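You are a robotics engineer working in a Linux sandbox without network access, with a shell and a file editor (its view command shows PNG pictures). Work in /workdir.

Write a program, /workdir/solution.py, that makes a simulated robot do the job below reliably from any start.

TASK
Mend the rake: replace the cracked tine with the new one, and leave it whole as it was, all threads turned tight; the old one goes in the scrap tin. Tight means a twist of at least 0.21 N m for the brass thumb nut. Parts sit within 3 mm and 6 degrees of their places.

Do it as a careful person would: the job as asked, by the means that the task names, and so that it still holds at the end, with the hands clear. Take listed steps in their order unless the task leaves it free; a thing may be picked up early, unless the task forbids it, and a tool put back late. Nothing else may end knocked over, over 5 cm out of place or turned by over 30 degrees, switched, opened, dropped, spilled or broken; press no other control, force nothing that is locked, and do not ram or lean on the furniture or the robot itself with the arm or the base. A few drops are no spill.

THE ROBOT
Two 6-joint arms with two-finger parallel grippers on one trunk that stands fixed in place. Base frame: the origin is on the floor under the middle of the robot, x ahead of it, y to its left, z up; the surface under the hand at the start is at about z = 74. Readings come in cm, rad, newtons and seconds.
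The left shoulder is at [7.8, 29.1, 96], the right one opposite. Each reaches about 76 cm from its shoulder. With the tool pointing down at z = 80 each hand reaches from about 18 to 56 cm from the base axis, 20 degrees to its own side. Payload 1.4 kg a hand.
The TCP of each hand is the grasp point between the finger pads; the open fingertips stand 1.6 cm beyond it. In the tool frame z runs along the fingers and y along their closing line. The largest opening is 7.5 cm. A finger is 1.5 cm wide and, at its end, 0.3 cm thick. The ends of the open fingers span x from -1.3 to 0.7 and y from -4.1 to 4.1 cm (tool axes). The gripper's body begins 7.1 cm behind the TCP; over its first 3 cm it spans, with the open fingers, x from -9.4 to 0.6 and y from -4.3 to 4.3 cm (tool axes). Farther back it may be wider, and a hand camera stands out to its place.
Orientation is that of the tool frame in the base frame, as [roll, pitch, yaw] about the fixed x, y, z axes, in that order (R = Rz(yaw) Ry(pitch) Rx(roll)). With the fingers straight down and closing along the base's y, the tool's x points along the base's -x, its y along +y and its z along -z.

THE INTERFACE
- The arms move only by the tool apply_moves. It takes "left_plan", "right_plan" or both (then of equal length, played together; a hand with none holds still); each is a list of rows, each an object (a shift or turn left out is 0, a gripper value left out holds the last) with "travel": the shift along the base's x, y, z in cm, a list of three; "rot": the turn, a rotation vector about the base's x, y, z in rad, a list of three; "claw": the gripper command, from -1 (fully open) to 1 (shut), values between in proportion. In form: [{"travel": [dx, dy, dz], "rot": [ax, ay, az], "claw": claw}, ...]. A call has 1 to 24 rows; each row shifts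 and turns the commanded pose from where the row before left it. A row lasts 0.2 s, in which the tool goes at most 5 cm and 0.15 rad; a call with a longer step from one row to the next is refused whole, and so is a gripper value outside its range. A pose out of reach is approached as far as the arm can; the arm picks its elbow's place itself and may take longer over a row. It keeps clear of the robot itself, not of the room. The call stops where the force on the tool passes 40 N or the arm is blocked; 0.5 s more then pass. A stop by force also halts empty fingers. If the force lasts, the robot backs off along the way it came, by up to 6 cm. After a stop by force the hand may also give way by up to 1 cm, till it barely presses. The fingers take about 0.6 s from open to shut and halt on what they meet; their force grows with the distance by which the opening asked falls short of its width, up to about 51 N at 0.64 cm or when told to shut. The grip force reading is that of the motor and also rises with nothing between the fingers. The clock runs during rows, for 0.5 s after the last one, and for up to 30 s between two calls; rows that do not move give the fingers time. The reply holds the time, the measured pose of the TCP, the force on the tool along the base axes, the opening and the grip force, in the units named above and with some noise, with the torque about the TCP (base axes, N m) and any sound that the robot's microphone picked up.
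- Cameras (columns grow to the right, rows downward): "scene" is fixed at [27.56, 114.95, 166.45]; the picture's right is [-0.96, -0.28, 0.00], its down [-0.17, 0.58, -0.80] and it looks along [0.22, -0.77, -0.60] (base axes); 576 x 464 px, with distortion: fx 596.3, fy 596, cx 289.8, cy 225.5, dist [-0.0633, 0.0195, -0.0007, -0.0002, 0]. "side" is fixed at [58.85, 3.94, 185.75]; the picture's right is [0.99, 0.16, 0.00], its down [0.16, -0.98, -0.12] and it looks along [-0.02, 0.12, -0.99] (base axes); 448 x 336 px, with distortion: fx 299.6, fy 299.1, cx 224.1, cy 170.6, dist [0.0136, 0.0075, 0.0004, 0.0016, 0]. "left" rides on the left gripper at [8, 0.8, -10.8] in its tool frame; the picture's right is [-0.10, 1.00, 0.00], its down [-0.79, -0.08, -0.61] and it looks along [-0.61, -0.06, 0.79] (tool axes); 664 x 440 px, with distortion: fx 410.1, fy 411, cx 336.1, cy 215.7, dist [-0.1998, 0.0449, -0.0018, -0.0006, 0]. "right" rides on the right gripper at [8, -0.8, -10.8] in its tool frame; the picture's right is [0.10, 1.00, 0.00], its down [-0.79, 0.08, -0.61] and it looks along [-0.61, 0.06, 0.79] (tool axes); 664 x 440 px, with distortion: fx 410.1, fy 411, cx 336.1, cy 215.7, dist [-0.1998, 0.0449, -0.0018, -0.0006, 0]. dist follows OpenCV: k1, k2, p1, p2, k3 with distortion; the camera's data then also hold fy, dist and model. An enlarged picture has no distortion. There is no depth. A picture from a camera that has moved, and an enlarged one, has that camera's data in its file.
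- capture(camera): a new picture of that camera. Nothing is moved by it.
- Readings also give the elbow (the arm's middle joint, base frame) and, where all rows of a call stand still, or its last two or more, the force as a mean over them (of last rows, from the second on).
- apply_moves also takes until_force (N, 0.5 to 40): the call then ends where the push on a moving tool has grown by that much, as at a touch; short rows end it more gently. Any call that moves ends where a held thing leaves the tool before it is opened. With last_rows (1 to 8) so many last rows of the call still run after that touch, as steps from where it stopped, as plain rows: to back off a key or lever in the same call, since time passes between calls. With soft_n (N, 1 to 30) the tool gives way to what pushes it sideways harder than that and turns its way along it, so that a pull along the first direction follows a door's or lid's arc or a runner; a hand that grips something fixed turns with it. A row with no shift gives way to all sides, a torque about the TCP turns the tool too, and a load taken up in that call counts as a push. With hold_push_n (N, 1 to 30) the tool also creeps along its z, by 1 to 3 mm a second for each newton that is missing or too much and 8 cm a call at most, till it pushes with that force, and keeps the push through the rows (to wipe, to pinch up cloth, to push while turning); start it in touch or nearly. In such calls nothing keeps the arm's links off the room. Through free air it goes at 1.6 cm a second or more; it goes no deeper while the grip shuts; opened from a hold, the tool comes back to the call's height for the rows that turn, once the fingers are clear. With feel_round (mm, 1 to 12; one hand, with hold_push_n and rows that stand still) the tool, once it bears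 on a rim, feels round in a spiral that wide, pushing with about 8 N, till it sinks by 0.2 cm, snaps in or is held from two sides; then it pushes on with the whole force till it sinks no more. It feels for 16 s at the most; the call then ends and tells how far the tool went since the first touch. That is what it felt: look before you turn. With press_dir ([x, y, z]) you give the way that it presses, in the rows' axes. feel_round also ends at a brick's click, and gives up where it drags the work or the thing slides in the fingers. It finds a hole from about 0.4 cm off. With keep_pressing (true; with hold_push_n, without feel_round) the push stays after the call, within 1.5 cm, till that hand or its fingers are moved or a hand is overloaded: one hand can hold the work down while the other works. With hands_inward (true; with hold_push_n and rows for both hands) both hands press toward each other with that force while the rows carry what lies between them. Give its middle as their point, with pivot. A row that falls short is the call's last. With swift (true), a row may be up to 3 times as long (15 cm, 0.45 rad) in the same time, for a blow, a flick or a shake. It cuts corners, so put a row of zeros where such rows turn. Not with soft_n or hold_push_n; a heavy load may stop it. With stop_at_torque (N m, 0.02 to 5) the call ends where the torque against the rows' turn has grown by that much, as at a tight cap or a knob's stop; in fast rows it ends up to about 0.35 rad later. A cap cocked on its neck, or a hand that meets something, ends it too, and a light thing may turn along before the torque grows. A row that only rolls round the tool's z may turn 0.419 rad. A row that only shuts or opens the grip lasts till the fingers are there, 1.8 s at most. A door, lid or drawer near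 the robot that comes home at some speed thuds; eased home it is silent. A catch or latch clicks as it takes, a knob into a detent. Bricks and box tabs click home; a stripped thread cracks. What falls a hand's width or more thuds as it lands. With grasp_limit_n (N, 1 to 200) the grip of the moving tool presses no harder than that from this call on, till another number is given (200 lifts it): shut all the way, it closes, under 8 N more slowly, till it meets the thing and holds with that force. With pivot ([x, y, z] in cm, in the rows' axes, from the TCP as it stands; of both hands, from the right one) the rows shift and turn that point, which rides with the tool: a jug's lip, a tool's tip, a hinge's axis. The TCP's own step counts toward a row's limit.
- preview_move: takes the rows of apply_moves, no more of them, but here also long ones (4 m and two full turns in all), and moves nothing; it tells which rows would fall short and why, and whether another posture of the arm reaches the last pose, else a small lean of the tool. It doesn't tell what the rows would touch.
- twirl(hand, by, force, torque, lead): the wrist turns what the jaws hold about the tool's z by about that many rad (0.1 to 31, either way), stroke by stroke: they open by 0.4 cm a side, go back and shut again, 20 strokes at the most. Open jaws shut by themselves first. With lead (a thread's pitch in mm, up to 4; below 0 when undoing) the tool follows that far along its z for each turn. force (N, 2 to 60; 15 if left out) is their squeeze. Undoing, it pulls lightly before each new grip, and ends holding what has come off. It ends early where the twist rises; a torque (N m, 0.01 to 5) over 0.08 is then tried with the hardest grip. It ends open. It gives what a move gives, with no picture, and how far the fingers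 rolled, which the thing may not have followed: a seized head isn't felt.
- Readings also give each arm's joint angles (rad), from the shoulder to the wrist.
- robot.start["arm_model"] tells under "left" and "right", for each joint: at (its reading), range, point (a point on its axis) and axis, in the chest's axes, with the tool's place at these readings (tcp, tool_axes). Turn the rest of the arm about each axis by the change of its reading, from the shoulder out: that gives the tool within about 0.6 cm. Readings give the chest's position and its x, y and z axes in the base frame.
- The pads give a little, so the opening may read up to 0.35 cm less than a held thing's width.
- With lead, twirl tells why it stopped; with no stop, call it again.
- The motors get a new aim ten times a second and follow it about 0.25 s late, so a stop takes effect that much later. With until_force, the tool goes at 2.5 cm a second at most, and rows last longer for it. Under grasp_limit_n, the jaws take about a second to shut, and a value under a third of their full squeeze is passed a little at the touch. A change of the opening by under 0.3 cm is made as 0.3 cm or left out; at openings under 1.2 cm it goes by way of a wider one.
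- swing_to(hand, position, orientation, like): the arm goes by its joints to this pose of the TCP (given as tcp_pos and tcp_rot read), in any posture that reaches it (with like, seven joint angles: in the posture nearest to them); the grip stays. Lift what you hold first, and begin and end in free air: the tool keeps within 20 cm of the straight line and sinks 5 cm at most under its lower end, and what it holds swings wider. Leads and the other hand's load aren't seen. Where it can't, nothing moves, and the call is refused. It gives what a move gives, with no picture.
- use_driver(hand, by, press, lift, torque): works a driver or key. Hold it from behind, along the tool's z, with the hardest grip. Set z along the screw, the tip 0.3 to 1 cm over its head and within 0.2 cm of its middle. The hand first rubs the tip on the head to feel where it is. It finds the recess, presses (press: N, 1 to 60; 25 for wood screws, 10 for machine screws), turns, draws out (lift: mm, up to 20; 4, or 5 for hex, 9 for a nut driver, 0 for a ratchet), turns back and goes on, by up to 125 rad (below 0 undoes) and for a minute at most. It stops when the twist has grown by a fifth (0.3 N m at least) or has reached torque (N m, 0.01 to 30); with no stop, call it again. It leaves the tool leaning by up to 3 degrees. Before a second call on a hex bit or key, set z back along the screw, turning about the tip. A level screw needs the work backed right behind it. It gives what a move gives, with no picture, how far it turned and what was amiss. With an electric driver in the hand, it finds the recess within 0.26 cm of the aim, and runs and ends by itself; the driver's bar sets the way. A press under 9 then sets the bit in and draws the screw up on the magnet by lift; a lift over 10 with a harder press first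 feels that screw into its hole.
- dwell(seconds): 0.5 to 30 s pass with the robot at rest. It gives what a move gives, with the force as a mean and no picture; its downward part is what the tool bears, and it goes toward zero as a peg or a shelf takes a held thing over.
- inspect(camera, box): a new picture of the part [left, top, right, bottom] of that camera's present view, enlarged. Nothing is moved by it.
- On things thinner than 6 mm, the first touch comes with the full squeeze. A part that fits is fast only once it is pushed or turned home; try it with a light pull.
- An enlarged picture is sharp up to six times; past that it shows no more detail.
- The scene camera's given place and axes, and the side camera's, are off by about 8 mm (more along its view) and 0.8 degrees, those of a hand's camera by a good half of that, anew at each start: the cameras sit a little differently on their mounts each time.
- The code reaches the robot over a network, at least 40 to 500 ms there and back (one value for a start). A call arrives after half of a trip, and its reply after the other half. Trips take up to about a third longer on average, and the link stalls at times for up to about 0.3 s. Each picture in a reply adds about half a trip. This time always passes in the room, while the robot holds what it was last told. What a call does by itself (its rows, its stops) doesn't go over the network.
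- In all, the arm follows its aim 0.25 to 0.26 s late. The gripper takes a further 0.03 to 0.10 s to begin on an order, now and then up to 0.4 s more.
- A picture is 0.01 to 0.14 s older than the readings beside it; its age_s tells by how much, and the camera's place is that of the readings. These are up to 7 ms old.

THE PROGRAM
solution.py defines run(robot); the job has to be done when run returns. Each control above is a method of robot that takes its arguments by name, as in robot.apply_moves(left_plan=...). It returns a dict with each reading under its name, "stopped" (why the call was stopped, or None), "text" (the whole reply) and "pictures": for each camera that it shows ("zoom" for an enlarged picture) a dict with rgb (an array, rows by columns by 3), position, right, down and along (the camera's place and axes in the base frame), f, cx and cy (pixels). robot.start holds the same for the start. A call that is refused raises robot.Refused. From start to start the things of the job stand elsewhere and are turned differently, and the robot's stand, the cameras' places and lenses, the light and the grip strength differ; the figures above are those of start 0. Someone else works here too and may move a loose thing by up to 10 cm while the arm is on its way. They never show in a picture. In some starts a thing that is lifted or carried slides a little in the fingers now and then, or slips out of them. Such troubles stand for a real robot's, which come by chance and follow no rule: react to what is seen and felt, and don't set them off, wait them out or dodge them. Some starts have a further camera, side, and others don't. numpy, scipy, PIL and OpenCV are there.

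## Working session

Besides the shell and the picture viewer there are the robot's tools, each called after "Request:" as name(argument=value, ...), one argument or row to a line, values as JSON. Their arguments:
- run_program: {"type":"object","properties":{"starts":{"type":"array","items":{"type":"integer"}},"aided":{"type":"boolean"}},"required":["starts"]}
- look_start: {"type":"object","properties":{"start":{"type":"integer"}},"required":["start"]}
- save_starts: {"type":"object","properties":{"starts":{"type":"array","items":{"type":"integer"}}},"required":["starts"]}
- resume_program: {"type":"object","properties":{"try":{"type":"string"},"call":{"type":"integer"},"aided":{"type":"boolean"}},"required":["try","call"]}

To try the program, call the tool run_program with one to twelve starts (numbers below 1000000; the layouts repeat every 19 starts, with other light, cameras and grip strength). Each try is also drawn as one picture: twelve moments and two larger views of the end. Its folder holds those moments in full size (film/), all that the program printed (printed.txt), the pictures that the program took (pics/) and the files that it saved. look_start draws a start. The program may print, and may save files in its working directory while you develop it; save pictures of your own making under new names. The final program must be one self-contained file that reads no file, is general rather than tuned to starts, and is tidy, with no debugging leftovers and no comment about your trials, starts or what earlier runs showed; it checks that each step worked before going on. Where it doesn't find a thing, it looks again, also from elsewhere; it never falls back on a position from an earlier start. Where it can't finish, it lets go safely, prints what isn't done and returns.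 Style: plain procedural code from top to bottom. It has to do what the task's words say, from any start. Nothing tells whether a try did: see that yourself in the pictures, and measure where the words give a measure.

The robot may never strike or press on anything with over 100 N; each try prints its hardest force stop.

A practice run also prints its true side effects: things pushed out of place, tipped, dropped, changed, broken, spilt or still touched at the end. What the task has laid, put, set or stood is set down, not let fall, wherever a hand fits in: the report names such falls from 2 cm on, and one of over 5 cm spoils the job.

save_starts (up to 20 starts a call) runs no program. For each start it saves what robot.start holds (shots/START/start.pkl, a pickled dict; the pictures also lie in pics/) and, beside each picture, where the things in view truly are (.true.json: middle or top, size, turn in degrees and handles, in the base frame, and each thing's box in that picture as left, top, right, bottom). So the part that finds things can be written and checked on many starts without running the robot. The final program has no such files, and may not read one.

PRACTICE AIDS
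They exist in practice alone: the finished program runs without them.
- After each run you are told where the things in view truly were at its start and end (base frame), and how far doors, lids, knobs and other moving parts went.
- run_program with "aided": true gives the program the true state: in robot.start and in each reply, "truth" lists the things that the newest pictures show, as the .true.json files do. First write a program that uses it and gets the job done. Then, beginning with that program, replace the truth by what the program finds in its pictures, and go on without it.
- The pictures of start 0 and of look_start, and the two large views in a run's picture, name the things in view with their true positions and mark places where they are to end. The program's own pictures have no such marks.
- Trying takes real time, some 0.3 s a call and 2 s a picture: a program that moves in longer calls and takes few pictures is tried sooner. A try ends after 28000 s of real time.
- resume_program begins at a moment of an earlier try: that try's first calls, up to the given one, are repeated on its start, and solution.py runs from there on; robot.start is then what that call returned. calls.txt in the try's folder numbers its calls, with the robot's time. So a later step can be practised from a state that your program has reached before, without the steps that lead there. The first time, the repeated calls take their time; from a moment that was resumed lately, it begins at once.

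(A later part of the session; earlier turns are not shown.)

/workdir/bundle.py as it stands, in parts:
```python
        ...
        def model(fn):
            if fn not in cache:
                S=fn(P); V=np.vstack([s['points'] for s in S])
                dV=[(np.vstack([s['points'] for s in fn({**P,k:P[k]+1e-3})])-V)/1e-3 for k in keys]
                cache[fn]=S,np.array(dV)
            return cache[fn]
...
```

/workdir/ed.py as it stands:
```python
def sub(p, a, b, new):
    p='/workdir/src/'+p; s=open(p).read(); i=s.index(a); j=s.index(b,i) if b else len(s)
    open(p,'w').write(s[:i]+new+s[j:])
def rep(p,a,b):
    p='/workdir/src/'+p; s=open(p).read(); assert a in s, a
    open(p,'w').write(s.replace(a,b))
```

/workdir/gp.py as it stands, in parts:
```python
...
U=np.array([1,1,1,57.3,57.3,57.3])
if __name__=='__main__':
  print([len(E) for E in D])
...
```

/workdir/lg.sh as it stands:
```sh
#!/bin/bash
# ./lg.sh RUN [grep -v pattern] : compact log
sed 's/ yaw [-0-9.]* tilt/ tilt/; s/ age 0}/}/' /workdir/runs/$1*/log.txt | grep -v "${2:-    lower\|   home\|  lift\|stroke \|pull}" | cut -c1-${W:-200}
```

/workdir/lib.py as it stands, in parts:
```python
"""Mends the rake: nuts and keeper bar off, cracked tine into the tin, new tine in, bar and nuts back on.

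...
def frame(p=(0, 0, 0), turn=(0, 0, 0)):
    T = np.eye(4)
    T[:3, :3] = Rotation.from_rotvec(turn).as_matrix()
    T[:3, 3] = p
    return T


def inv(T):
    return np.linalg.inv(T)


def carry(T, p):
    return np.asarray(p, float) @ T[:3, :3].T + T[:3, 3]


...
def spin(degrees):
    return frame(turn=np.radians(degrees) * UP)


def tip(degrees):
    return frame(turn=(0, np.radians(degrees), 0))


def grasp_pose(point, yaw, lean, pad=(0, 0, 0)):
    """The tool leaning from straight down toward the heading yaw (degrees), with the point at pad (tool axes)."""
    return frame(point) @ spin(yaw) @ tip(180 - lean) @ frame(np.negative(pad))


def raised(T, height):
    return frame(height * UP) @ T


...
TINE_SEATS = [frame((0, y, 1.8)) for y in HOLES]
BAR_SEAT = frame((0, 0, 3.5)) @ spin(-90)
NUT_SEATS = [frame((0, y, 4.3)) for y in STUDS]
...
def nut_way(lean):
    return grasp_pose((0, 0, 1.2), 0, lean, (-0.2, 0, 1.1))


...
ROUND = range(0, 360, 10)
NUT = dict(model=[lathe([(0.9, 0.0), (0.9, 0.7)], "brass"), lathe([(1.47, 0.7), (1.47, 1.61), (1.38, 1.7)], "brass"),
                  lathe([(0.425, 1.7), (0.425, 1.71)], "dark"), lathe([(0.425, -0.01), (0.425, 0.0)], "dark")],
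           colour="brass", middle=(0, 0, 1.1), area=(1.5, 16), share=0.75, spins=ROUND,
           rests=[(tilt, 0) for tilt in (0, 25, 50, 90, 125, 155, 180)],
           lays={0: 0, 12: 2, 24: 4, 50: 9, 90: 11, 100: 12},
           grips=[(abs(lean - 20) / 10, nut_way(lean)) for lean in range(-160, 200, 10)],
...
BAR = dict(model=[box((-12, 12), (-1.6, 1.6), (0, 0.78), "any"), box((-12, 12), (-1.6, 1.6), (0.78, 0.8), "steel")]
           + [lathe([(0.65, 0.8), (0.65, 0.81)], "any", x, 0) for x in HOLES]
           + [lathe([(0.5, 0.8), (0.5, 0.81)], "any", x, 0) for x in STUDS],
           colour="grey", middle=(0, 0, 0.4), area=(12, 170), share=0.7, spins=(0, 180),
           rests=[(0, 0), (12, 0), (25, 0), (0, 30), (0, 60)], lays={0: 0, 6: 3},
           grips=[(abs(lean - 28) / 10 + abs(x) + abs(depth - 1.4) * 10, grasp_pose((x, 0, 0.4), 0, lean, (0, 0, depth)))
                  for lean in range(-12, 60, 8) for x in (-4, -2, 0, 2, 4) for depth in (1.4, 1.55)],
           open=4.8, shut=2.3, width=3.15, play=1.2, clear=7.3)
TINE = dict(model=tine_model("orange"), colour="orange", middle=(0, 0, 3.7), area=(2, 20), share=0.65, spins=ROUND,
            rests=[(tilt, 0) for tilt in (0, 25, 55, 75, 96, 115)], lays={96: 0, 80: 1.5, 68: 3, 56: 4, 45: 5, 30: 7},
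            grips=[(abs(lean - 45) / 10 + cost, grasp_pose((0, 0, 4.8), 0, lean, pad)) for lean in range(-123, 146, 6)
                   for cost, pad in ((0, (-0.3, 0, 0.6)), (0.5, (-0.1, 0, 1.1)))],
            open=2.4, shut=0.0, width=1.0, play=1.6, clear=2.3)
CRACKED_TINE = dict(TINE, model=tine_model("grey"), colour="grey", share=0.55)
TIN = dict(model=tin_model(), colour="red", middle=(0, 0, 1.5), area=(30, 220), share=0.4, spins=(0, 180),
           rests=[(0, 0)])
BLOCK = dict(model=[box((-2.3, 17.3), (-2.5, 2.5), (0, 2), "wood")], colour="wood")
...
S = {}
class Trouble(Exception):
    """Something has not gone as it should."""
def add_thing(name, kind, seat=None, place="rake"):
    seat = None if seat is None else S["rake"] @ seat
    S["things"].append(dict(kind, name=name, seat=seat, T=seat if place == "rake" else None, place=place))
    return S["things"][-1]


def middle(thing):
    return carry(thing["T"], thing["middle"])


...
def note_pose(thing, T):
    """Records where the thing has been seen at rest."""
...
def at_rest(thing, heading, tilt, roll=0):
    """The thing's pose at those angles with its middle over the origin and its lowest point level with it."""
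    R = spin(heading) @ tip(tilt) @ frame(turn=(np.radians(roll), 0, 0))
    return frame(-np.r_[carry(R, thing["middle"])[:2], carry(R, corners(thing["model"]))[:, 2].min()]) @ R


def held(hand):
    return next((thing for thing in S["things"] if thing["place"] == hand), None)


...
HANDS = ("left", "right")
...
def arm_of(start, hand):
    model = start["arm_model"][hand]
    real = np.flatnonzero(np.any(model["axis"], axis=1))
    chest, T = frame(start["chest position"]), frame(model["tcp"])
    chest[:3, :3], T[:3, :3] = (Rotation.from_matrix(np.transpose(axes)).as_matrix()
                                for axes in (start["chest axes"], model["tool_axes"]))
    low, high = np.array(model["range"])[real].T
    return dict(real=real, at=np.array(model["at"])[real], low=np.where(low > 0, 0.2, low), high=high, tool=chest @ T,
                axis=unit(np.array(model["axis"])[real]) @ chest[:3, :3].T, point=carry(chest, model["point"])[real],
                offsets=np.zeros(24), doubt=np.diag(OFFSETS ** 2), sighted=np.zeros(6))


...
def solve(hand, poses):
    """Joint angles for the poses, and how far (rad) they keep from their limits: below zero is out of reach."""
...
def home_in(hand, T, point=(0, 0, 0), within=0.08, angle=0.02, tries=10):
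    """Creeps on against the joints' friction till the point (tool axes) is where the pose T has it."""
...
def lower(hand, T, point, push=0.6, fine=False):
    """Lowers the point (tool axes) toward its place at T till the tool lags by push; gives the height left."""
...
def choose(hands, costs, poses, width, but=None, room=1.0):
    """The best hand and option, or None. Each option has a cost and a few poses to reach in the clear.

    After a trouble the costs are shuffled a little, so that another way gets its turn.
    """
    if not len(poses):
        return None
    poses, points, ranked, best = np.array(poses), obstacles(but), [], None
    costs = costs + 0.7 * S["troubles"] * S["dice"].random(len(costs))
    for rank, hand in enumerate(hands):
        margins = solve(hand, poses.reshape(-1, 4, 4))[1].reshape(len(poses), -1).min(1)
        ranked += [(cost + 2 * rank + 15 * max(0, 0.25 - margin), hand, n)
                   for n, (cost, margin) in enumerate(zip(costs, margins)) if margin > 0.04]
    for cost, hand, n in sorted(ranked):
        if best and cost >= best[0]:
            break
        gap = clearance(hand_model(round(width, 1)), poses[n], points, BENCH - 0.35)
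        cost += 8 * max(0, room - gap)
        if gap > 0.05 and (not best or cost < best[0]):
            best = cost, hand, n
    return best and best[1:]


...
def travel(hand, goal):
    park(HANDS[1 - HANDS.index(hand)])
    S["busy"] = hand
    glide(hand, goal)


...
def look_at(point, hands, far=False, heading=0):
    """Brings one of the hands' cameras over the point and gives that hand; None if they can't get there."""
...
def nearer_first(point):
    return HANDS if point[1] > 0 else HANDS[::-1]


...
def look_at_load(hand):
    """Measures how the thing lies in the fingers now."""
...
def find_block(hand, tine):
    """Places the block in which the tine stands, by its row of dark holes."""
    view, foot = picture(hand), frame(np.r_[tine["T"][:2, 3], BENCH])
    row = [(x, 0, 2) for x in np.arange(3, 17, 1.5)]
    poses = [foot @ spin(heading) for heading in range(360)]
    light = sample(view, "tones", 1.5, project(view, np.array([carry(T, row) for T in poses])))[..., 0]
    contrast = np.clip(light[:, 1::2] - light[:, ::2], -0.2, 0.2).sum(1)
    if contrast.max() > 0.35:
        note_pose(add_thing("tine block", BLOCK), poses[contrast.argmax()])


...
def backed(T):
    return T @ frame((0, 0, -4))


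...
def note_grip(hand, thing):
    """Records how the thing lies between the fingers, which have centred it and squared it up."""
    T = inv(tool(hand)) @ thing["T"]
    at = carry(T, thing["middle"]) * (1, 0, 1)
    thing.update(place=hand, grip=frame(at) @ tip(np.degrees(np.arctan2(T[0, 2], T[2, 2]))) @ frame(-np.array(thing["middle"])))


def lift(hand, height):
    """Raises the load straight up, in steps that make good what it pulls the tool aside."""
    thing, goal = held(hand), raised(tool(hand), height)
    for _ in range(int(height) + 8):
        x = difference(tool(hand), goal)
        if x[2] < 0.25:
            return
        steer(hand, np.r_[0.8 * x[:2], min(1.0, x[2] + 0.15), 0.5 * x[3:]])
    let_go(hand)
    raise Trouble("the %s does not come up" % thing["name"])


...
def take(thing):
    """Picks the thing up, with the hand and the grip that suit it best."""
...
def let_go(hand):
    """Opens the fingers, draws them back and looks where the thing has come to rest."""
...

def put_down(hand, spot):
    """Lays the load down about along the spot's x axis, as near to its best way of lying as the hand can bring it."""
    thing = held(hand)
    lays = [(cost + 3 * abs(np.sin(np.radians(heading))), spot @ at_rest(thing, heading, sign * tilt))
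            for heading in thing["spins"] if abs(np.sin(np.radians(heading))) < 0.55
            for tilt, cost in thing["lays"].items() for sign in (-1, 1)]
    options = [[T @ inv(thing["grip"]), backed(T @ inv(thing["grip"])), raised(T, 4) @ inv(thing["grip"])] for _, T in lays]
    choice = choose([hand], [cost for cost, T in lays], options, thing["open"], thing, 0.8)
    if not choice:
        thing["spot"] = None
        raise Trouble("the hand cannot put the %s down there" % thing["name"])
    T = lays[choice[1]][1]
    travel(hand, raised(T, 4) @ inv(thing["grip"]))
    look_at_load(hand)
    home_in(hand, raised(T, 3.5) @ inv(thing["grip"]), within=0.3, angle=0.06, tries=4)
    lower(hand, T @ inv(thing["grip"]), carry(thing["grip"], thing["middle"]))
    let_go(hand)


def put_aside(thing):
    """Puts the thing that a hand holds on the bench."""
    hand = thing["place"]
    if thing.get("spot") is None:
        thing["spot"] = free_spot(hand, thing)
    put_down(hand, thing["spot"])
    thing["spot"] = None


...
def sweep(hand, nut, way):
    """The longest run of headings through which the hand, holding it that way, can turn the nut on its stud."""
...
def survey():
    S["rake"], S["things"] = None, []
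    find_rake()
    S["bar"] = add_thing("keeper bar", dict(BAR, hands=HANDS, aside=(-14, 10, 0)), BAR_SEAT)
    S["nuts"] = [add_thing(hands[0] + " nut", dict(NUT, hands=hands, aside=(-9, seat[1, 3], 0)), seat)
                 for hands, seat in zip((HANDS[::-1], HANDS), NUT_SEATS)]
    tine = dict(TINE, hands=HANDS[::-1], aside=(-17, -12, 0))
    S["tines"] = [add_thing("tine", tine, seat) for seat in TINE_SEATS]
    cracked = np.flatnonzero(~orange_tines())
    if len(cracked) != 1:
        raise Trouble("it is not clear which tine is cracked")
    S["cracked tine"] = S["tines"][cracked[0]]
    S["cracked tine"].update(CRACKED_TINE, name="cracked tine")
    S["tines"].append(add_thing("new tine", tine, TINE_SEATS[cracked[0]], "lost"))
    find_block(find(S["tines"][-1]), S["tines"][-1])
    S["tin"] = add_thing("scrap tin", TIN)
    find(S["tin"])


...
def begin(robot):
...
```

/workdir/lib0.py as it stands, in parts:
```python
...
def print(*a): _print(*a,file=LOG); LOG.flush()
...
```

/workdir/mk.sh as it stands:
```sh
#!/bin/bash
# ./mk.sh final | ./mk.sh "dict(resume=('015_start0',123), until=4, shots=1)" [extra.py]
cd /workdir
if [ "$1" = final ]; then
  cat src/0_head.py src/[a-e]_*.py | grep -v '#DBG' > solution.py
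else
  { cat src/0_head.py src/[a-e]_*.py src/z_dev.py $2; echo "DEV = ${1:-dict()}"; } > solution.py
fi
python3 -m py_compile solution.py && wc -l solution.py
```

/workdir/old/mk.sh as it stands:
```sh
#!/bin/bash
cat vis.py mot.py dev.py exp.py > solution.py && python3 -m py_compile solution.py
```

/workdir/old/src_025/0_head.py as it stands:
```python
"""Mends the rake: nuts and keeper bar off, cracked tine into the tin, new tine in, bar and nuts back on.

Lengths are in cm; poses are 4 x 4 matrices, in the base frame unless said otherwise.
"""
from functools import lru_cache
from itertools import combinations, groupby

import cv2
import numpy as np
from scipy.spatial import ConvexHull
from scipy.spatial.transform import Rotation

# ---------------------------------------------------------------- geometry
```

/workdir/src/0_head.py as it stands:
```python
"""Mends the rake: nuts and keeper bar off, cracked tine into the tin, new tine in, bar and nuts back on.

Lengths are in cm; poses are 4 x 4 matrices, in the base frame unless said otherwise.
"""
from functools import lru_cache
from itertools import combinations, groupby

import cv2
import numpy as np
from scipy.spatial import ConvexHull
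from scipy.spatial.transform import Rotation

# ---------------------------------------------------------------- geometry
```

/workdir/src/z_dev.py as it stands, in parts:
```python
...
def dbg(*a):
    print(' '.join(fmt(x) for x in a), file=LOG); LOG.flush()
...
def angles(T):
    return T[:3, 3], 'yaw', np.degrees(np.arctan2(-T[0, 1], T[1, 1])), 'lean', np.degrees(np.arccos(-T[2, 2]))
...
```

```bash
cd /workdir && python3 - <<'E'
from ed import *
rep('c_arm.py','''    low, high = np.array(model["range"])[real].T
    return dict(real=real, at=np.array(model["at"])[real], low=np.where(low > 0, 0.2, low), high=high, tool=chest @ T,
''','''    low, high = np.array(model["range"])[real].T
    low[[2, 4]] = 0.68, 0.2  # with its elbow straighter, the arm reads its own friction as a great force
    return dict(real=real, at=np.array(model["at"])[real], low=low, high=high, tool=chest @ T,
''')
E
./mk.sh final && cp solution.py lib.py && ls shots/2 shots/2/pics && cat shots/2/pics/*scene*.true.json | head -c 1500; cat > t_plan.py <<'E'
import pickle, numpy as np, lib, json, glob, sys
from lib import *
np.set_printoptions(precision=2, suppress=True, linewidth=200)
class Go(Exception): pass
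def fake_travel(hand, goal): raise Go(hand, goal)
lib.travel = fake_travel
lib.play = lambda *a, **k: None
class R: pass
def setup(n):
    r=R(); r.start=pickle.load(open('shots/%d/start.pkl'%n,'rb')); begin(r); S['troubles']=0
    tr={}
    for f in glob.glob('shots/%d/**/*.true.json'%n, recursive=True):
        d=json.load(open(f)); d=d if isinstance(d,list) else d.get('things',d)
        for t in d: tr[(t['name'],tuple(t.get('centre',t.get('top',()))))]=t
    tr=list(tr.values())
    get=lambda name:[t for t in tr if t['name']==name]
    cy={9:-5,12:-5,11:10}.get(n%19,5)
    S['rake']=frame((49.5,cy,74))
    S["bar"] = add_thing("keeper bar", dict(BAR, hands=HANDS, aside=(-14, 10, 0)), BAR_SEAT)
    S["nuts"] = [add_thing(hands[0] + " nut", dict(NUT, hands=hands, aside=(-9, seat[1, 3], 0)), seat) for hands, seat in zip((HANDS[::-1], HANDS), NUT_SEATS)]
    tine = dict(TINE, hands=HANDS[::-1], aside=(-17, -12, 0))
    S["tines"] = [add_thing("tine", tine, seat) for seat in TINE_SEATS]
    S["cracked tine"] = S["tines"][1]; S["cracked tine"].update(CRACKED_TINE, name="cracked tine")
    new=add_thing("new tine", tine, TINE_SEATS[1], "lost"); S['tines'].append(new)
    c=[t for t in get('tine') if t['centre'][2]<79.3][0]['centre']
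    note_pose(new, frame((c[0],c[1],74.8)))
    b=get('tine block')[0]['centre']
    note_pose(add_thing('tine block',BLOCK), frame((c[0],c[1],74))@spin(np.degrees(np.arctan2(b[1]-c[1],b[0]-c[0]))))
    S['tin']=add_thing('scrap tin',TIN); t=get('scrap tin')[0]
    note_pose(S['tin'], frame((*t['centre'][:2],74))@spin(t['yaw']))
    return new
def ang(T): return '[%.0f %.0f %.0f] yaw %.0f lean %.0f'%(*T[:3,3], np.degrees(np.arctan2(-T[0, 1], T[1, 1])), np.degrees(np.arccos(-T[2, 2])))
def tryit(tag,f):
    try: f(); print('   ',tag,'NONE')
    except Go as g:
        hand,T=g.args; j,m=solve(hand,T[None]); print('   ',tag,hand,ang(T),'elbow %.2f margin %.2f'%(j[0,2],m[0])); return hand,T
    except Trouble as t: print('   ',tag,'TROUBLE',t)
if __name__=='__main__':
  for n in map(int,sys.argv[1:]):
    new=setup(n); print(n, middle(S['tin']), middle(new))
    for nut in S['nuts']:
        plans = [(hand, lean, sweep(hand, nut, nut_way(lean))) for hand in HANDS for lean in (20, 25, 30)]
        hand, lean, yaws = max(plans, key=lambda plan: len(plan[2]) - plan[1] / 4); print('    ',hand,lean,yaws[0],yaws[-1])
        note_pose(nut, frame(carry(S['rake'],nut['aside'])))
    tryit('bar',lambda:take(S['bar'])); note_pose(S['bar'],frame(carry(S['rake'],S['bar']['aside']))@spin(90))
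    cr=S['cracked tine']
    h,T=tryit('cracked',lambda:take(cr)); cr.update(place=h,grip=inv(T@frame((0,0,4)))@cr['T'])
    tryit('look tin',lambda:look_at(middle(S['tin']),[h]))
    tryit('tin',lambda:put_down(h,raised(S['tin']['T'],0.4)))
    cr['place']='lost'
    tryit('look tin far',lambda:look_at(middle(S['tin']),nearer_first(middle(S['tin'])),True))
    tryit('new',lambda:take(new))
E
python3 t_plan.py 2 5 7 9 11 13 16
```

```text
1586 solution.py
shots/2:
pics
start.pkl

shots/2/pics:
000_left.json
000_left.png
000_left.true.json
000_right.json
000_right.png
000_right.true.json
000_scene.json
000_scene.png
000_scene.true.json
000_side.json
000_side.png
000_side.true.json
{"time_s": 0.0, "things": [{"name": "tine", "centre": [49.5, 10.6, 79.8], "size": [1.9, 1.9, 8.0], "yaw": -90.0, "tilt": 0, "foot_top_z": [75.8, 83.8], "box": [297, 244, 304, 266]}, {"name": "tine", "centre": [49.5, 7.8, 79.8], "size": [1.9, 1.9, 8.0], "yaw": -90.0, "tilt": 0, "foot_top_z": [75.8, 83.8], "box": [300, 256, 307, 277]}, {"name": "tine", "centre": [49.5, 5.0, 79.8], "size": [1.9, 1.9, 8.0], "yaw": -90.0, "tilt": 0, "foot_top_z": [75.8, 83.8], "box": [304, 268, 311, 290]}, {"name": "tine", "centre": [35.9, -12.4, 78.8], "size": [1.9, 1.9, 8.0], "yaw": -86.0, "tilt": 0, "foot_top_z": [74.8, 82.8], "box": [242, 378, 255, 404]}, {"name": "tine", "centre": [49.5, -0.6, 79.8], "size": [1.9, 1.9, 8.0], "yaw": -90.0, "tilt": 0, "foot_top_z": [75.8, 83.8], "box": [311, 295, 319, 316]}, {"name": "keeper bar", "centre": [49.5, 5.0, 77.9], "size": [24.0, 3.2, 0.8], "yaw": -90.0, "tilt": 0, "foot_top_z": [77.5, 78.3], "box": [285, 238, 333, 350]}, {"name": "brass thumb nut", "centre": [49.5, 15.0, 79.1], "size": [3.0, 3.0, 1.7], "yaw": -90.0, "tilt": 0, "foot_top_z": [78.3, 80.0], "box": [287,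 234, 303, 250]}, {"name": "brass thumb nut", "centre": [49.5, -5.0, 79.1], "size": [3.0, 3.0, 1.7], "yaw": -90.0, "tilt": 0, "foot_top_z": [78.3, 80.0], "box": [312, 322, 330, 341]}, {"name": "cracked tine", "centre": [49.5, 2.2, 79.8], "size": [1.9, 1.9, 8.0], "yaw": -90.0, "tilt": 0, "foot_top_z": [75.8, 83.8], "box": [307, 281, 315, 303]}, {"name": "rake scrap", "top": [58.0, -8.7, 72 [58.  -8.7 75.5] [ 35.9 -12.4  78.5]
     right 20 -14 105
     left 20 -112 7
    bar left [50 8 83] yaw -90 lean 28 elbow 1.26 margin 0.58
    cracked right [46 2 84] yaw -0 lean 45 elbow 1.63 margin 0.95
    look tin right [51 -9 87] yaw -0 lean 20 elbow 1.11 margin 0.43
    tin right [58 -10 81] yaw -102 lean 23 elbow 1.02 margin 0.05
    look tin far right [45 -9 93] yaw -0 lean 20 elbow 1.32 margin 0.56
    new right [34 -15 83] yaw 50 lean 45 elbow 2.66 margin 0.39
5 [ 58.5 -21.   75.5] [ 45.8 -19.4  78.5]
     right 20 -14 105
     left 20 -112 7
    bar left [50 8 83] yaw -90 lean 28 elbow 1.26 margin 0.58
    cracked right [46 2 84] yaw -0 lean 45 elbow 1.63 margin 0.95
    look tin right [52 -21 87] yaw -0 lean 20 elbow 1.39 margin 0.71
    tin right [58 -22 81] yaw -100 lean 23 elbow 0.93 margin 0.25
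    look tin far right [49 -21 95] yaw -0 lean 10 elbow 0.99 margin 0.25
    new right [42 -19 83] yaw -0 lean 45 elbow 2.43 margin 0.62
7 [39.2  1.3 75.5] [ 58.3 -17.   78.5]
     right 20 -14 105
     left 20 -112 7
    bar left [50 8 83] yaw -90 lean 28 elbow 1.26 margin 0.58
    cracked right [46 2 84] yaw -0 lean 45 elbow 1.63 margin 0.95
    look tin right [35 1 88] yaw -0 lean 10 elbow 1.37 margin 0.52
    tin right [39 2 83] yaw 82 lean 0 elbow 0.91 margin 0.23
    look tin far left [29 1 95] yaw -0 lean 10 elbow 1.46 margin 0.35
    new right [55 -17 83] yaw -0 lean 45 elbow 1.85 margin 1.17
9 [ 58.5 -31.   75.5] [ 41.  -26.2  78.5]
     right 20 -7 112
     left 20 -105 14
    bar left [50 0 82] yaw -90 lean 36 elbow 1.18 margin 0.50
    cracked right [46 -8 84] yaw -0 lean 45 elbow 2.00 margin 1.05
    look tin right [54 -31 88] yaw -0 lean 10 elbow 0.90 margin 0.22
    tin right [58 -30 81] yaw 110 lean 23 elbow 1.04 margin 0.33
    look tin far right [49 -31 95] yaw -0 lean 10 elbow 1.07 margin 0.28
    new right [38 -26 83] yaw -0 lean 45 elbow 2.70 margin 0.36
11 [ 58.5 -16.   75.5] [ 39.7 -11.4  78.5]
     right 20 -21 91
     left 20 -105 7
    bar left [50 13 83] yaw -90 lean 28 elbow 1.36 margin 0.68
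    cracked right [46 7 84] yaw -0 lean 45 elbow 1.37 margin 0.69
    look tin right [52 -16 87] yaw -0 lean 20 elbow 1.30 margin 0.62
    tin right [58 -17 81] yaw -100 lean 23 elbow 0.96 margin 0.24
    look tin far right [45 -16 93] yaw -0 lean 20 elbow 1.49 margin 0.64
    new right [36 -11 83] yaw -0 lean 45 elbow 2.45 margin 0.61
13 [ 38.8 -11.2  75.5] [ 56.9 -16.   78.5]
     right 20 -14 105
     left 20 -112 7
    bar left [50 8 83] yaw -90 lean 28 elbow 1.26 margin 0.58
    cracked right [46 2 84] yaw -0 lean 45 elbow 1.63 margin 0.95
    look tin right [34 -11 88] yaw -0 lean 10 elbow 1.84 margin 0.71
    tin right [39 -12 81] yaw -90 lean 23 elbow 2.07 margin 0.25
    look tin far right [29 -11 95] yaw -0 lean 10 elbow 1.81 margin 0.45
    new right [53 -16 83] yaw -0 lean 45 elbow 1.90 margin 1.16
16 [59.3 -9.5 75.5] [ 42.4 -16.8  78.5]
     right 20 -14 105
     left 20 -112 7
    bar left [50 8 83] yaw -90 lean 28 elbow 1.26 margin 0.58
    cracked right [46 2 84] yaw -0 lean 45 elbow 1.63 margin 0.95
    look tin right [53 -10 87] yaw -0 lean 20 elbow 1.03 margin 0.35
    tin TROUBLE the hand cannot put the cracked tine down there
    look tin far right [46 -10 93] yaw -0 lean 20 elbow 1.27 margin 0.55
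    new right [39 -17 83] yaw -0 lean 45 elbow 2.51 margin 0.55
```

```bash
cd /workdir && python3 - <<'E'
from ed import *
sub('e_job.py','def put_down(hand, spot):','def put_aside','''def put_down(hand, spot):
    """Lays the load down about along the spot's x axis, as near to its best way of lying as the hand can bring it."""
    thing = held(hand)
    costs, lays = zip(*[(cost + 3 * askew + abs(roll) / 25, spot @ at_rest(thing, heading, sign * tilt) @ spin(roll))
                        for heading, askew in zip(thing["spins"], np.abs(np.sin(np.radians(thing["spins"]))))
                        for tilt, cost in thing["lays"].items() for sign in (-1, 1)
                        for roll in (range(-30, 31, 15) if thing["spins"] is ROUND else [0]) if askew < 0.55])
    options = [[T, backed(T), raised(T, 4)] for T in lays @ inv(thing["grip"])]
    choice = choose([hand], costs, options, thing["open"], thing, 0.8)
    if not choice:
        thing["spot"] = None
        raise Trouble("the hand cannot put the %s down there" % thing["name"])
    T = lays[choice[1]]
    dbg('lay', costs[choice[1]], angles(options[choice[1]][0]))  #DBG
    travel(hand, raised(T, 4) @ inv(thing["grip"]))
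    look_at_load(hand)
    home_in(hand, raised(T, 3.5) @ inv(thing["grip"]), within=0.3, angle=0.06, tries=4)
    lower(hand, T @ inv(thing["grip"]), carry(thing["grip"], thing["middle"]))
    let_go(hand)


''')
sub('e_job.py','    thing.update(place=hand, grip=frame(at)','\n\n\ndef lift','''    tilt = np.degrees(np.arctan2(T[0, 2], T[2, 2]))
    thing.update(place=hand, grip=frame(at) @ tip(tilt) @ frame(np.negative(thing["middle"])))''')
rep('b_things.py','''           grips=[(abs(lean - 28) / 10 + abs(x) + abs(depth - 1.4) * 10, grasp_pose((x, 0, 0.4), 0, lean, (0, 0, depth)))
                  for lean in range(-12, 60, 8) for x in (-4, -2, 0, 2, 4) for depth in (1.4, 1.55)],''','''           grips=[(abs(lean - 28) / 10 + abs(x) + cost, grasp_pose((x, 0, 0.4), 0, lean, (0, 0, depth)))
                  for lean in range(-12, 60, 8) for x in (-4, -2, 0, 2, 4) for cost, depth in ((0, 1.4), (1.5, 1.55))],''')
E
./mk.sh final && cp solution.py lib.py && time python3 t_plan.py 2 5 7 9 11 13 16 | grep -v "right 20\|left 20\|bar\|cracked r"; awk 'length>120' solution.py
```

```text
1588 solution.py
2 [58.  -8.7 75.5] [ 35.9 -12.4  78.5]
    look tin right [51 -9 87] yaw -0 lean 20 elbow 1.11 margin 0.43
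    tin right [58 -10 81] yaw -86 lean 26 elbow 1.15 margin 0.35
    look tin far right [45 -9 93] yaw -0 lean 20 elbow 1.32 margin 0.56
    new right [34 -15 83] yaw 50 lean 45 elbow 2.66 margin 0.39
5 [ 58.5 -21.   75.5] [ 45.8 -19.4  78.5]
    look tin right [52 -21 87] yaw -0 lean 20 elbow 1.39 margin 0.71
    tin right [58 -22 81] yaw -100 lean 23 elbow 0.93 margin 0.25
    look tin far right [49 -21 95] yaw -0 lean 10 elbow 0.99 margin 0.25
    new right [42 -19 83] yaw -0 lean 45 elbow 2.43 margin 0.62
7 [39.2  1.3 75.5] [ 58.3 -17.   78.5]
    look tin right [35 1 88] yaw -0 lean 10 elbow 1.37 margin 0.52
    tin right [39 0 81] yaw -72 lean 26 elbow 1.91 margin 0.26
    look tin far left [29 1 95] yaw -0 lean 10 elbow 1.46 margin 0.35
    new right [55 -17 83] yaw -0 lean 45 elbow 1.85 margin 1.17
9 [ 58.5 -31.   75.5] [ 41.  -26.2  78.5]
    look tin right [54 -31 88] yaw -0 lean 10 elbow 0.90 margin 0.22
    tin right [58 -30 81] yaw 84 lean 26 elbow 0.90 margin 0.22
    look tin far right [49 -31 95] yaw -0 lean 10 elbow 1.07 margin 0.28
    new right [38 -26 83] yaw -0 lean 45 elbow 2.70 margin 0.36
11 [ 58.5 -16.   75.5] [ 39.7 -11.4  78.5]
    look tin right [52 -16 87] yaw -0 lean 20 elbow 1.30 margin 0.62
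    tin right [58 -17 81] yaw -84 lean 26 elbow 1.10 margin 0.42
    look tin far right [45 -16 93] yaw -0 lean 20 elbow 1.49 margin 0.64
    new right [36 -11 83] yaw -0 lean 45 elbow 2.45 margin 0.61
13 [ 38.8 -11.2  75.5] [ 56.9 -16.   78.5]
    look tin right [34 -11 88] yaw -0 lean 10 elbow 1.84 margin 0.71
    tin right [39 -12 81] yaw -90 lean 23 elbow 2.07 margin 0.25
    look tin far right [29 -11 95] yaw -0 lean 10 elbow 1.81 margin 0.45
    new right [53 -16 83] yaw -0 lean 45 elbow 1.90 margin 1.16
16 [59.3 -9.5 75.5] [ 42.4 -16.8  78.5]
    look tin right [53 -10 87] yaw -0 lean 20 elbow 1.03 margin 0.35
    tin right [59 -10 81] yaw -90 lean 26 elbow 1.13 margin 0.30
    look tin far right [46 -10 93] yaw -0 lean 20 elbow 1.27 margin 0.55
    new right [39 -17 83] yaw -0 lean 45 elbow 2.51 margin 0.55
real	0m16.353s
user	0m16.461s
sys	0m0.060s
```

```bash
cd /workdir && W=210 ./lg.sh 027_start9 | sed -n '/screw the right/,$p' | cut -c1-220 | head -120
```

```text
===== screw the right nut tight
KEEP at call 637 cpu 24
take right nut right 0.00 ([40.96 -15.53 76.19] yaw 114.48 lean 20.51)
      [129 locate] share 0.80 n 76 x [-0.24 0.31 -0.03] [0.35 0.23 0.18]
      [130 look_again] share 0.96 n 208 x [0.11 -0.05 0.02] [-0.49 0.14 0.56]
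reached c648 t1194 [41.10 -15.55 76.19] lead [-0.27 -0.00 -0.34] F (-0.40 -0.40 0.70) Tz 0.05 w 3.86 0N right nut [-0.02 -0.02 0.03] {true [40.5, -15.2, 74.8] tilt 0 err [0.04 -0.15 0.10] tilt 0 age 4}
put on right nut right ([49.25 -14.74 80.44] yaw -0.27 lean 20.09)
   call 653 apply_moves stopped in row 23 (right hand): the held thing left the tool; the commanded pose is now the measured one ()
TROUBLE the right nut slipped out of the fingers
KEEP at call 653 cpu 25
      [131 locate] share 0.87 n 99 x [-0.06 -0.06 -0.06] [-0.10 0.15 -0.02]
      [132 recognise] share 0.75 n 132 x [0.16 -0.13 -0.83] [-0.99 -0.33 9.11]
      [133 recognise] share 0.39 n 70 x [-0.66 0.08 0.71] [-3.32 -9.50 7.21]
      [134 recognise] share 0.73 n 130 x [0.02 -0.11 -0.59] [-0.80 -1.94 -4.38]
      [135 recognise] share 0.27 n 51 x [-0.75 0.17 0.86] [4.63 -15.63 17.09]
      [136 recognise] share 0.46 n 79 x [0.13 -0.11 -0.69] [-15.73 4.48 -5.55]
      [137 recognise] share 0.69 n 123 x [0.19 -0.13 -0.82] [-2.56 31.19 -6.52]
      [138 recognise] share 0.48 n 87 x [-0.17 -0.03 -0.28] [-0.54 21.09 5.55]
      [139 recognise] share 0.39 n 68 x [0.56 -0.24 -1.45] [7.88 -37.84 -14.68]
      [140 recognise] share 0.52 n 92 x [-0.04 -0.13 -0.52] [3.52 -1.96 -1.37]
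      [141 recognise] share 0.97 n 172 x [0.06 -0.10 -0.52] [2.12 -24.74 9.03]
      [142 recognise] share 0.96 n 169 x [0.02 -0.09 -0.45] [-24.75 2.58 -11.62]
      [143 recognise] share 0.98 n 171 x [-0.25 -0.01 0.02] [0.08 -0.07 9.42]
found right nut loose {true [40.5, -15.2, 74.8] tilt 0 err [-2.16 -5.47 0.08] tilt 180 age 15}
take right nut right 13.00 ([38.55 -20.00 75.59] yaw 99.42 lean 29.93)
      [144 locate] share 0.66 n 32 x [-0.13 -0.16 -0.08] [-0.21 0.26 -0.08]
      [145 locate] share 0.67 n 33 x [-0.08 -0.19 -0.15] [-0.42 0.37 0.17]
      [146 look_again] share 0.99 n 211 x [-0.06 -0.07 -0.15] [0.52 0.13 -3.19]
reached c676 t1242 [38.54 -19.59 75.98] lead [-0.24 -0.99 -1.03] F (-0.40 4.80 5.70) Tz -0.09 w 3.86 0N right nut [-0.02 -0.48 -0.54] {true [40.5, -15.2, 74.8] tilt 0 err [-2.22 -5.55 -0.07] tilt 179 age 32}
      [147 locate] share 0.94 n 94 x [0.02 -0.15 -0.06] [-0.16 0.09 -0.28]
free spot [38.40 -14.70 74.00] 0.10
lay 13.03 ([37.46 -13.78 76.56] yaw -44.72 lean 50.22)
      [149 look_at_load] share 0.97 n 210 x [-0.23 0.16 -0.28] [0.73 1.16 0.42]
letting go c696 t1276 [37.76 -14.13 76.92] lead [0.01 0.01 -0.07] F (0.20 1.00 -1.00) Tz -0.02 w 2.89 43N {true [37.7, -14.8, 79.7] tilt 101 err [0.32 -0.28 -4.01] tilt 99 age 10}
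      [150 look_again] share 0.76 n 162 x [0.97 1.17 -0.21] [0.20 -6.41 3.39]
let go c699 t1278 [35.41 -11.81 79.36] lead [-0.08 0.23 0.25] F (0.10 -0.60 -1.30) Tz 0.02 w 3.90 0N loose {true [38.8, -13.7, 75.5] tilt 90 err [0.18 -0.21 -0.04] tilt 95}
take right nut right 5.00 ([39.71 -14.07 76.51] yaw -40.95 lean 24.87)
      [151 locate] share 0.92 n 96 x [-0.19 -0.07 0.02] [-0.05 0.35 0.01]
      [152 look_again] share 0.95 n 182 x [-0.21 0.18 0.32] [-3.19 -3.53 -1.53]
reached c709 t1295 [39.47 -13.86 76.96] lead [-0.19 0.16 -0.25] F (0.00 -0.10 0.80) Tz 0.01 w 3.90 0N right nut [-0.05 0.02 -0.09] {true [38.8, -13.7, 75.5] tilt 90 err [-0.03 -0.02 0.26] tilt 90 age 5}
put on right nut right ([48.64 -14.74 79.72] yaw -0.27 lean 70.22)
      [153 locate] share 0.90 n 243 x [0.03 0.01 0.04] [0.09 -0.07 0.02]
      [154 look_at_load] share 0.96 n 185 x [0.25 -0.06 -0.10] [-0.06 0.39 0.17]
hover c718 t1313 [43.56 -14.92 81.89] lead [0.45 0.05 0.14] F (-1.90 -3.10 2.80) Tz 0.08 w 2.89 53N True {true [44.7, -15.3, 81.2] tilt 2 err [-0.04 0.03 0.00] tilt 1}
      [155 locate] share 0.90 n 273 x [0.05 -0.20 0.04] [0.06 -0.06 -0.18]
      [156 look_at_load] share 0.97 n 187 x [0.01 0.03 -0.02] [0.06 0.16 0.17]
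hover c725 t1320 [48.29 -14.27 81.90] lead [0.27 -0.09 0.17] F (-2.70 0.50 1.20) Tz -0.06 w 2.89 53N True {true [49.4, -14.6, 81.2] tilt 0 err [0.01 0.04 0.02] tilt 0}
sunk c737 t1334 [48.50 -14.72 80.99] lead [0.09 0.04 -0.79] F (-7.40 -0.50 6.90) Tz 0.02 w 2.89 53N (0 0) 0.39 [-0.16 0.02 -0.39] {true [49.4, -14.6, 81.2] tilt 0 err [0.24 -0.43 -0.86] tilt 1 age 12}
      [157 look_at_load] share 0.94 n 183 x [0.01 0.01 0.06] [0.26 0.92 0.10]
hover c741 t1338 [48.55 -14.72 82.09] lead [0.23 0.10 0.63] F (0.90 -0.20 -1.70) Tz -0.02 w 2.89 53N True {true [49.7, -15.2, 81.4] tilt 1 err [-0.01 0.19 0.09] tilt 1}
sunk c755 t1355 [48.36 -14.70 80.45] lead [-0.12 -0.13 -0.97] F (-5.80 -2.10 5.60) Tz -0.01 w 2.89 52N (-0.15 0) -0.05 [-0.04 -0.02 0.05] {true [49.7, -15.2, 81.4] tilt 1 err [-0.18 0.22 -1.50] tilt 1 age 14}
letting go c756 t1356 [48.37 -14.71 80.53] lead [0.00 0.01 -0.08] F (0.00 1.70 -1.10) Tz -0.06 w 2.89 53N {true [49.7, -15.2, 81.4] tilt 1 err [-0.18 0.20 -1.42] tilt 2 age 15}
      [158 look_again] share 0.98 n 187 x [-0.25 0.10 -0.03] [-0.59 0.28 0.64]
let go c759 t1359 [44.11 -14.77 81.52] lead [-0.04 0.12 0.25] F (0.20 0.10 -1.60) Tz 0.05 w 3.86 0N rake {true [49.5, -15.0, 79.9] tilt 0 err [-0.23 0.10 0.05] tilt 1}
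KEEP at call 759 cpu 30
strokes right 20 -7 105
      [159 locate] share 0.94 n 200 x [0.07 -0.13 0.01] [-0.05 -0.06 -0.15]
      [160 look_again] share 0.97 n 209 x [-0.09 0.02 0.03] [0.12 0.15 3.17]
reached c776 t1386 [48.97 -14.79 80.97] lead [0.03 0.03 -0.07] F (0.60 0.00 -0.20) Tz -0.02 w 3.86 0N right nut [0.18 0.03 0.33] {true [49.5, -15.0, 79.9] tilt 0 err [-0.10 0.02 0.08] tilt 0 age 12}
      [161 locate] share 0.94 n 206 x [0.01 0.08 0.03] [0.05 -0.07 0.15]
      [162 gauge] share 0.99 n 249 x [-0.01 -0.02 -0.02] [-0.19 0.17 -0.57]
   gauge [-0.11 0.00 0.81] {true [49.5, -15.0, 79.9] tilt 0 err [0.00 0.00 0.06] tilt 0}
      [163 locate] share 0.83 n 56 x [0.01 -0.06 0.02] [-0.05 0.01 -0.04]
      [164 gauge] share 0.98 n 247 x [0.04 -0.11 -0.07] [0.09 -0.05 -0.01]
   gauge [0.04 -0.11 0.75] {true [49.5, -15.0, 79.8] tilt 0 err [0.00 0.00 0.10] tilt 0}
      [165 locate] share 0.84 n 55 x [0.02 -0.03 -0.01] [-0.02 -0.04 -0.01]
      [166 gauge] share 0.97 n 246 x [0.04 -0.11 -0.13] [-0.00 0.12 0.08]
   gauge [0.03 -0.11 0.62] {true [49.5, -15.0, 79.7] tilt 0 err [0.00 0.00 0.07] tilt 0}
      [167 locate] share 0.84 n 58 x [-0.02 0.02 0.00] [-0.01 0.03 0.03]
      [168 gauge] share 0.98 n 250 x [0.03 -0.11 -0.08] [0.08 0.04 -1.22]
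   gauge [0.03 -0.10 0.53] {true [49.5, -15.0, 79.6] tilt 0 err [0.00 0.00 0.08] tilt 0}
      [169 locate] share 0.86 n 59 x [0.02 -0.03 0.01] [-0.03 -0.02 -0.03]
      [170 gauge] share 0.97 n 245 x [0.04 -0.10 -0.15] [0.17 -0.02 -0.79]
   gauge [0.04 -0.10 0.39] {true [49.5, -15.0, 79.5] tilt 0 err [0.00 0.00 0.04] tilt 0}
      [171 locate] share 0.86 n 59 x [-0.01 0.01 -0.00] [-0.02 0.02 0.02]
      [172 gauge] share 0.98 n 249 x [0.03 -0.11 -0.10] [0.24 -0.20 0.50]
   gauge [0.04 -0.11 0.28] {true [49.5, -15.0, 79.4] tilt 0 err [0.00 0.00 0.03] tilt 0}
      [173 locate] share 0.86 n 59 x [-0.00 -0.00 0.00] [-0.02 0.01 -0.00]
      [174 gauge] share 0.98 n 252 x [0.04 -0.11 -0.12] [0.23 -0.14 -0.34]
   gauge [0.04 -0.10 0.16] {true [49.5, -15.0, 79.2] tilt 0 err [0.00 0.00 0.11] tilt 0}
   call 870 apply_moves stopped in row 7 (right hand): the torque grew by the amount asked; the commanded pose is now the measured one ()
      [175 locate] share 0.89 n 61 x [-0.00 -0.01 -0.01] [-0.02 0.02 -0.02]
      [176 gauge] share 0.97 n 247 x [0.04 -0.07 -0.13] [0.31 -0.29 0.05]
   gauge [0.05 -0.07 0.03] {true [49.5, -15.0, 79.1] tilt 0 err [0.00 0.00 0.08] tilt 0}
  tighten c876 t1625 [49.84 -15.19 80.60] lead [0.18 -0.10 -0.22] F (1.10 -0.50 1.50) Tz 0.17 w 2.85 52N 101 0.17
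  tighten c877 t1627 [49.81 -15.20 80.61] lead [0.17 -0.10 -0.22] F (1.20 0.30 1.50) Tz 0.20 w 2.85 52N 97 0.20
  tighten c878 t1628 [49.80 -15.16 80.62] lead [0.14 -0.13 -0.24] F (1.70 0.50 0.90) Tz 0.27 w 2.85 52N 93 0.27
  tighten c879 t1630 [49.78 -15.15 80.61] lead [0.13 -0.15 -0.22] F (2.40 0.00 1.60) Tz 0.40 w 2.85 52N 89 0.40
  tighten c880 t1632 [49.75 -15.14 80.60] lead [0.12 -0.16 -0.21] F (-0.30 -1.10 -0.20) Tz 0.42 w 2.85 53N 85 0.42
  tighten c881 t1633 [49.74 -15.10 80.62] lead [0.09 -0.19 -0.22] F (1.90 -0.40 0.60) Tz 0.55 w 2.85 52N 81 0.55
      [177 locate] share 0.84 n 57 x [0.01 -0.00 0.02] [-0.01 -0.03 0.01]
      [178 gauge] share 0.98 n 250 x [0.04 -0.09 0.01] [0.28 -0.13 -0.15]
   gauge [0.04 -0.08 0.05] {true [49.5, -15.0, 79.1] tilt 0 err [0.00 0.00 0.10] tilt 0}
tight (0.55) {true [49.5, -15.0, 79.1] tilt 0 err [0.00 0.00 0.10] tilt 0}
===== check the result
KEEP at call 885 cpu 34
      [179 locate] share 0.93 n 144 x [0.04 0.00 0.06] [0.09 -0.07 -0.01]
      [180 look_again] share 0.96 n 148 x [0.04 -0.04 0.02] [-0.02 0.13 0.19]
      [181 look_again] share 0.91 n 163 x [-0.06 0.09 0.06] [0.73 0.10 1.96]
      [182 look_again] share 0.97 n 187 x [-0.05 -0.00 0.06] [-0.26 0.05 5.16]
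      [183 look_again] share 0.99 n 69 x [-0.01 0.01 0.07] [-0.09 -0.32 0.44]
      [184 look_again] share 1.00 n 71 x [0.02 -0.00 0.19] [0.00 -2.03 0.12]
      [185 look_again] share 0.97 n 71 x [-0.02 -0.00 0.10] [0.17 -0.46 0.39]
      [186 look_again] share 0.99 n 72 x [-0.02 -0.00 0.06] [0.10 0.19 -0.07]
      [187 look_again] share 1.00 n 72 x [-0.01 0.02 0.09] [0.00 -0.56 -0.43]
      [188 locate] share 0.74 n 14 x [0.03 -0.11 0.00] [-0.09 -0.07 -0.09]
      [189 locate] share 0.74 n 14 x [0.08 -0.08 -0.03] [-0.11 -0.12 0.08]
      [190 recognise] share 0.80 n 152 x [0.86 0.13 -1.24] [24.11 0.04 8.96]
      [191 recognise] share 0.48 n 63 x [0.34 -0.20 -0.63] [1.25 -2.79 2.22]
      [192 recognise] share 1.00 n 193 x [0.14 -0.07 -0.30] [18.81 -8.58 9.61]
      [193 recognise] share 0.52 n 99 x [-0.12 0.37 0.22] [2.41 0.17 -1.77]
      [194 recognise] share 1.00 n 191 x [-0.44 -0.08 0.51] [-0.11 1.50 -0.22]
      [195 recognise] share 0.49 n 96 x [-0.74 0.30 1.08] [10.49 0.93 8.31]
      [196 recognise] share 0.90 n 177 x [0.03 -0.12 -0.17] [-10.60 5.19 -2.50]
      [197 recognise] share 0.45 n 84 x [0.04 0.66 0.10] [15.97 -0.20 6.25]
found cracked tine loose {true [58.3, -31.6, 75.1] tilt 96 err [0.14 -0.04 0.12] tilt 96}
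      [198 look_again] share 0.68 n 108 x [0.06 -0.13 0.03] [-0.02 -0.19 -0.09]
```

```bash
cd /workdir && ./mk.sh "dict(shots=0)"
```

```text
1738 solution.py
```

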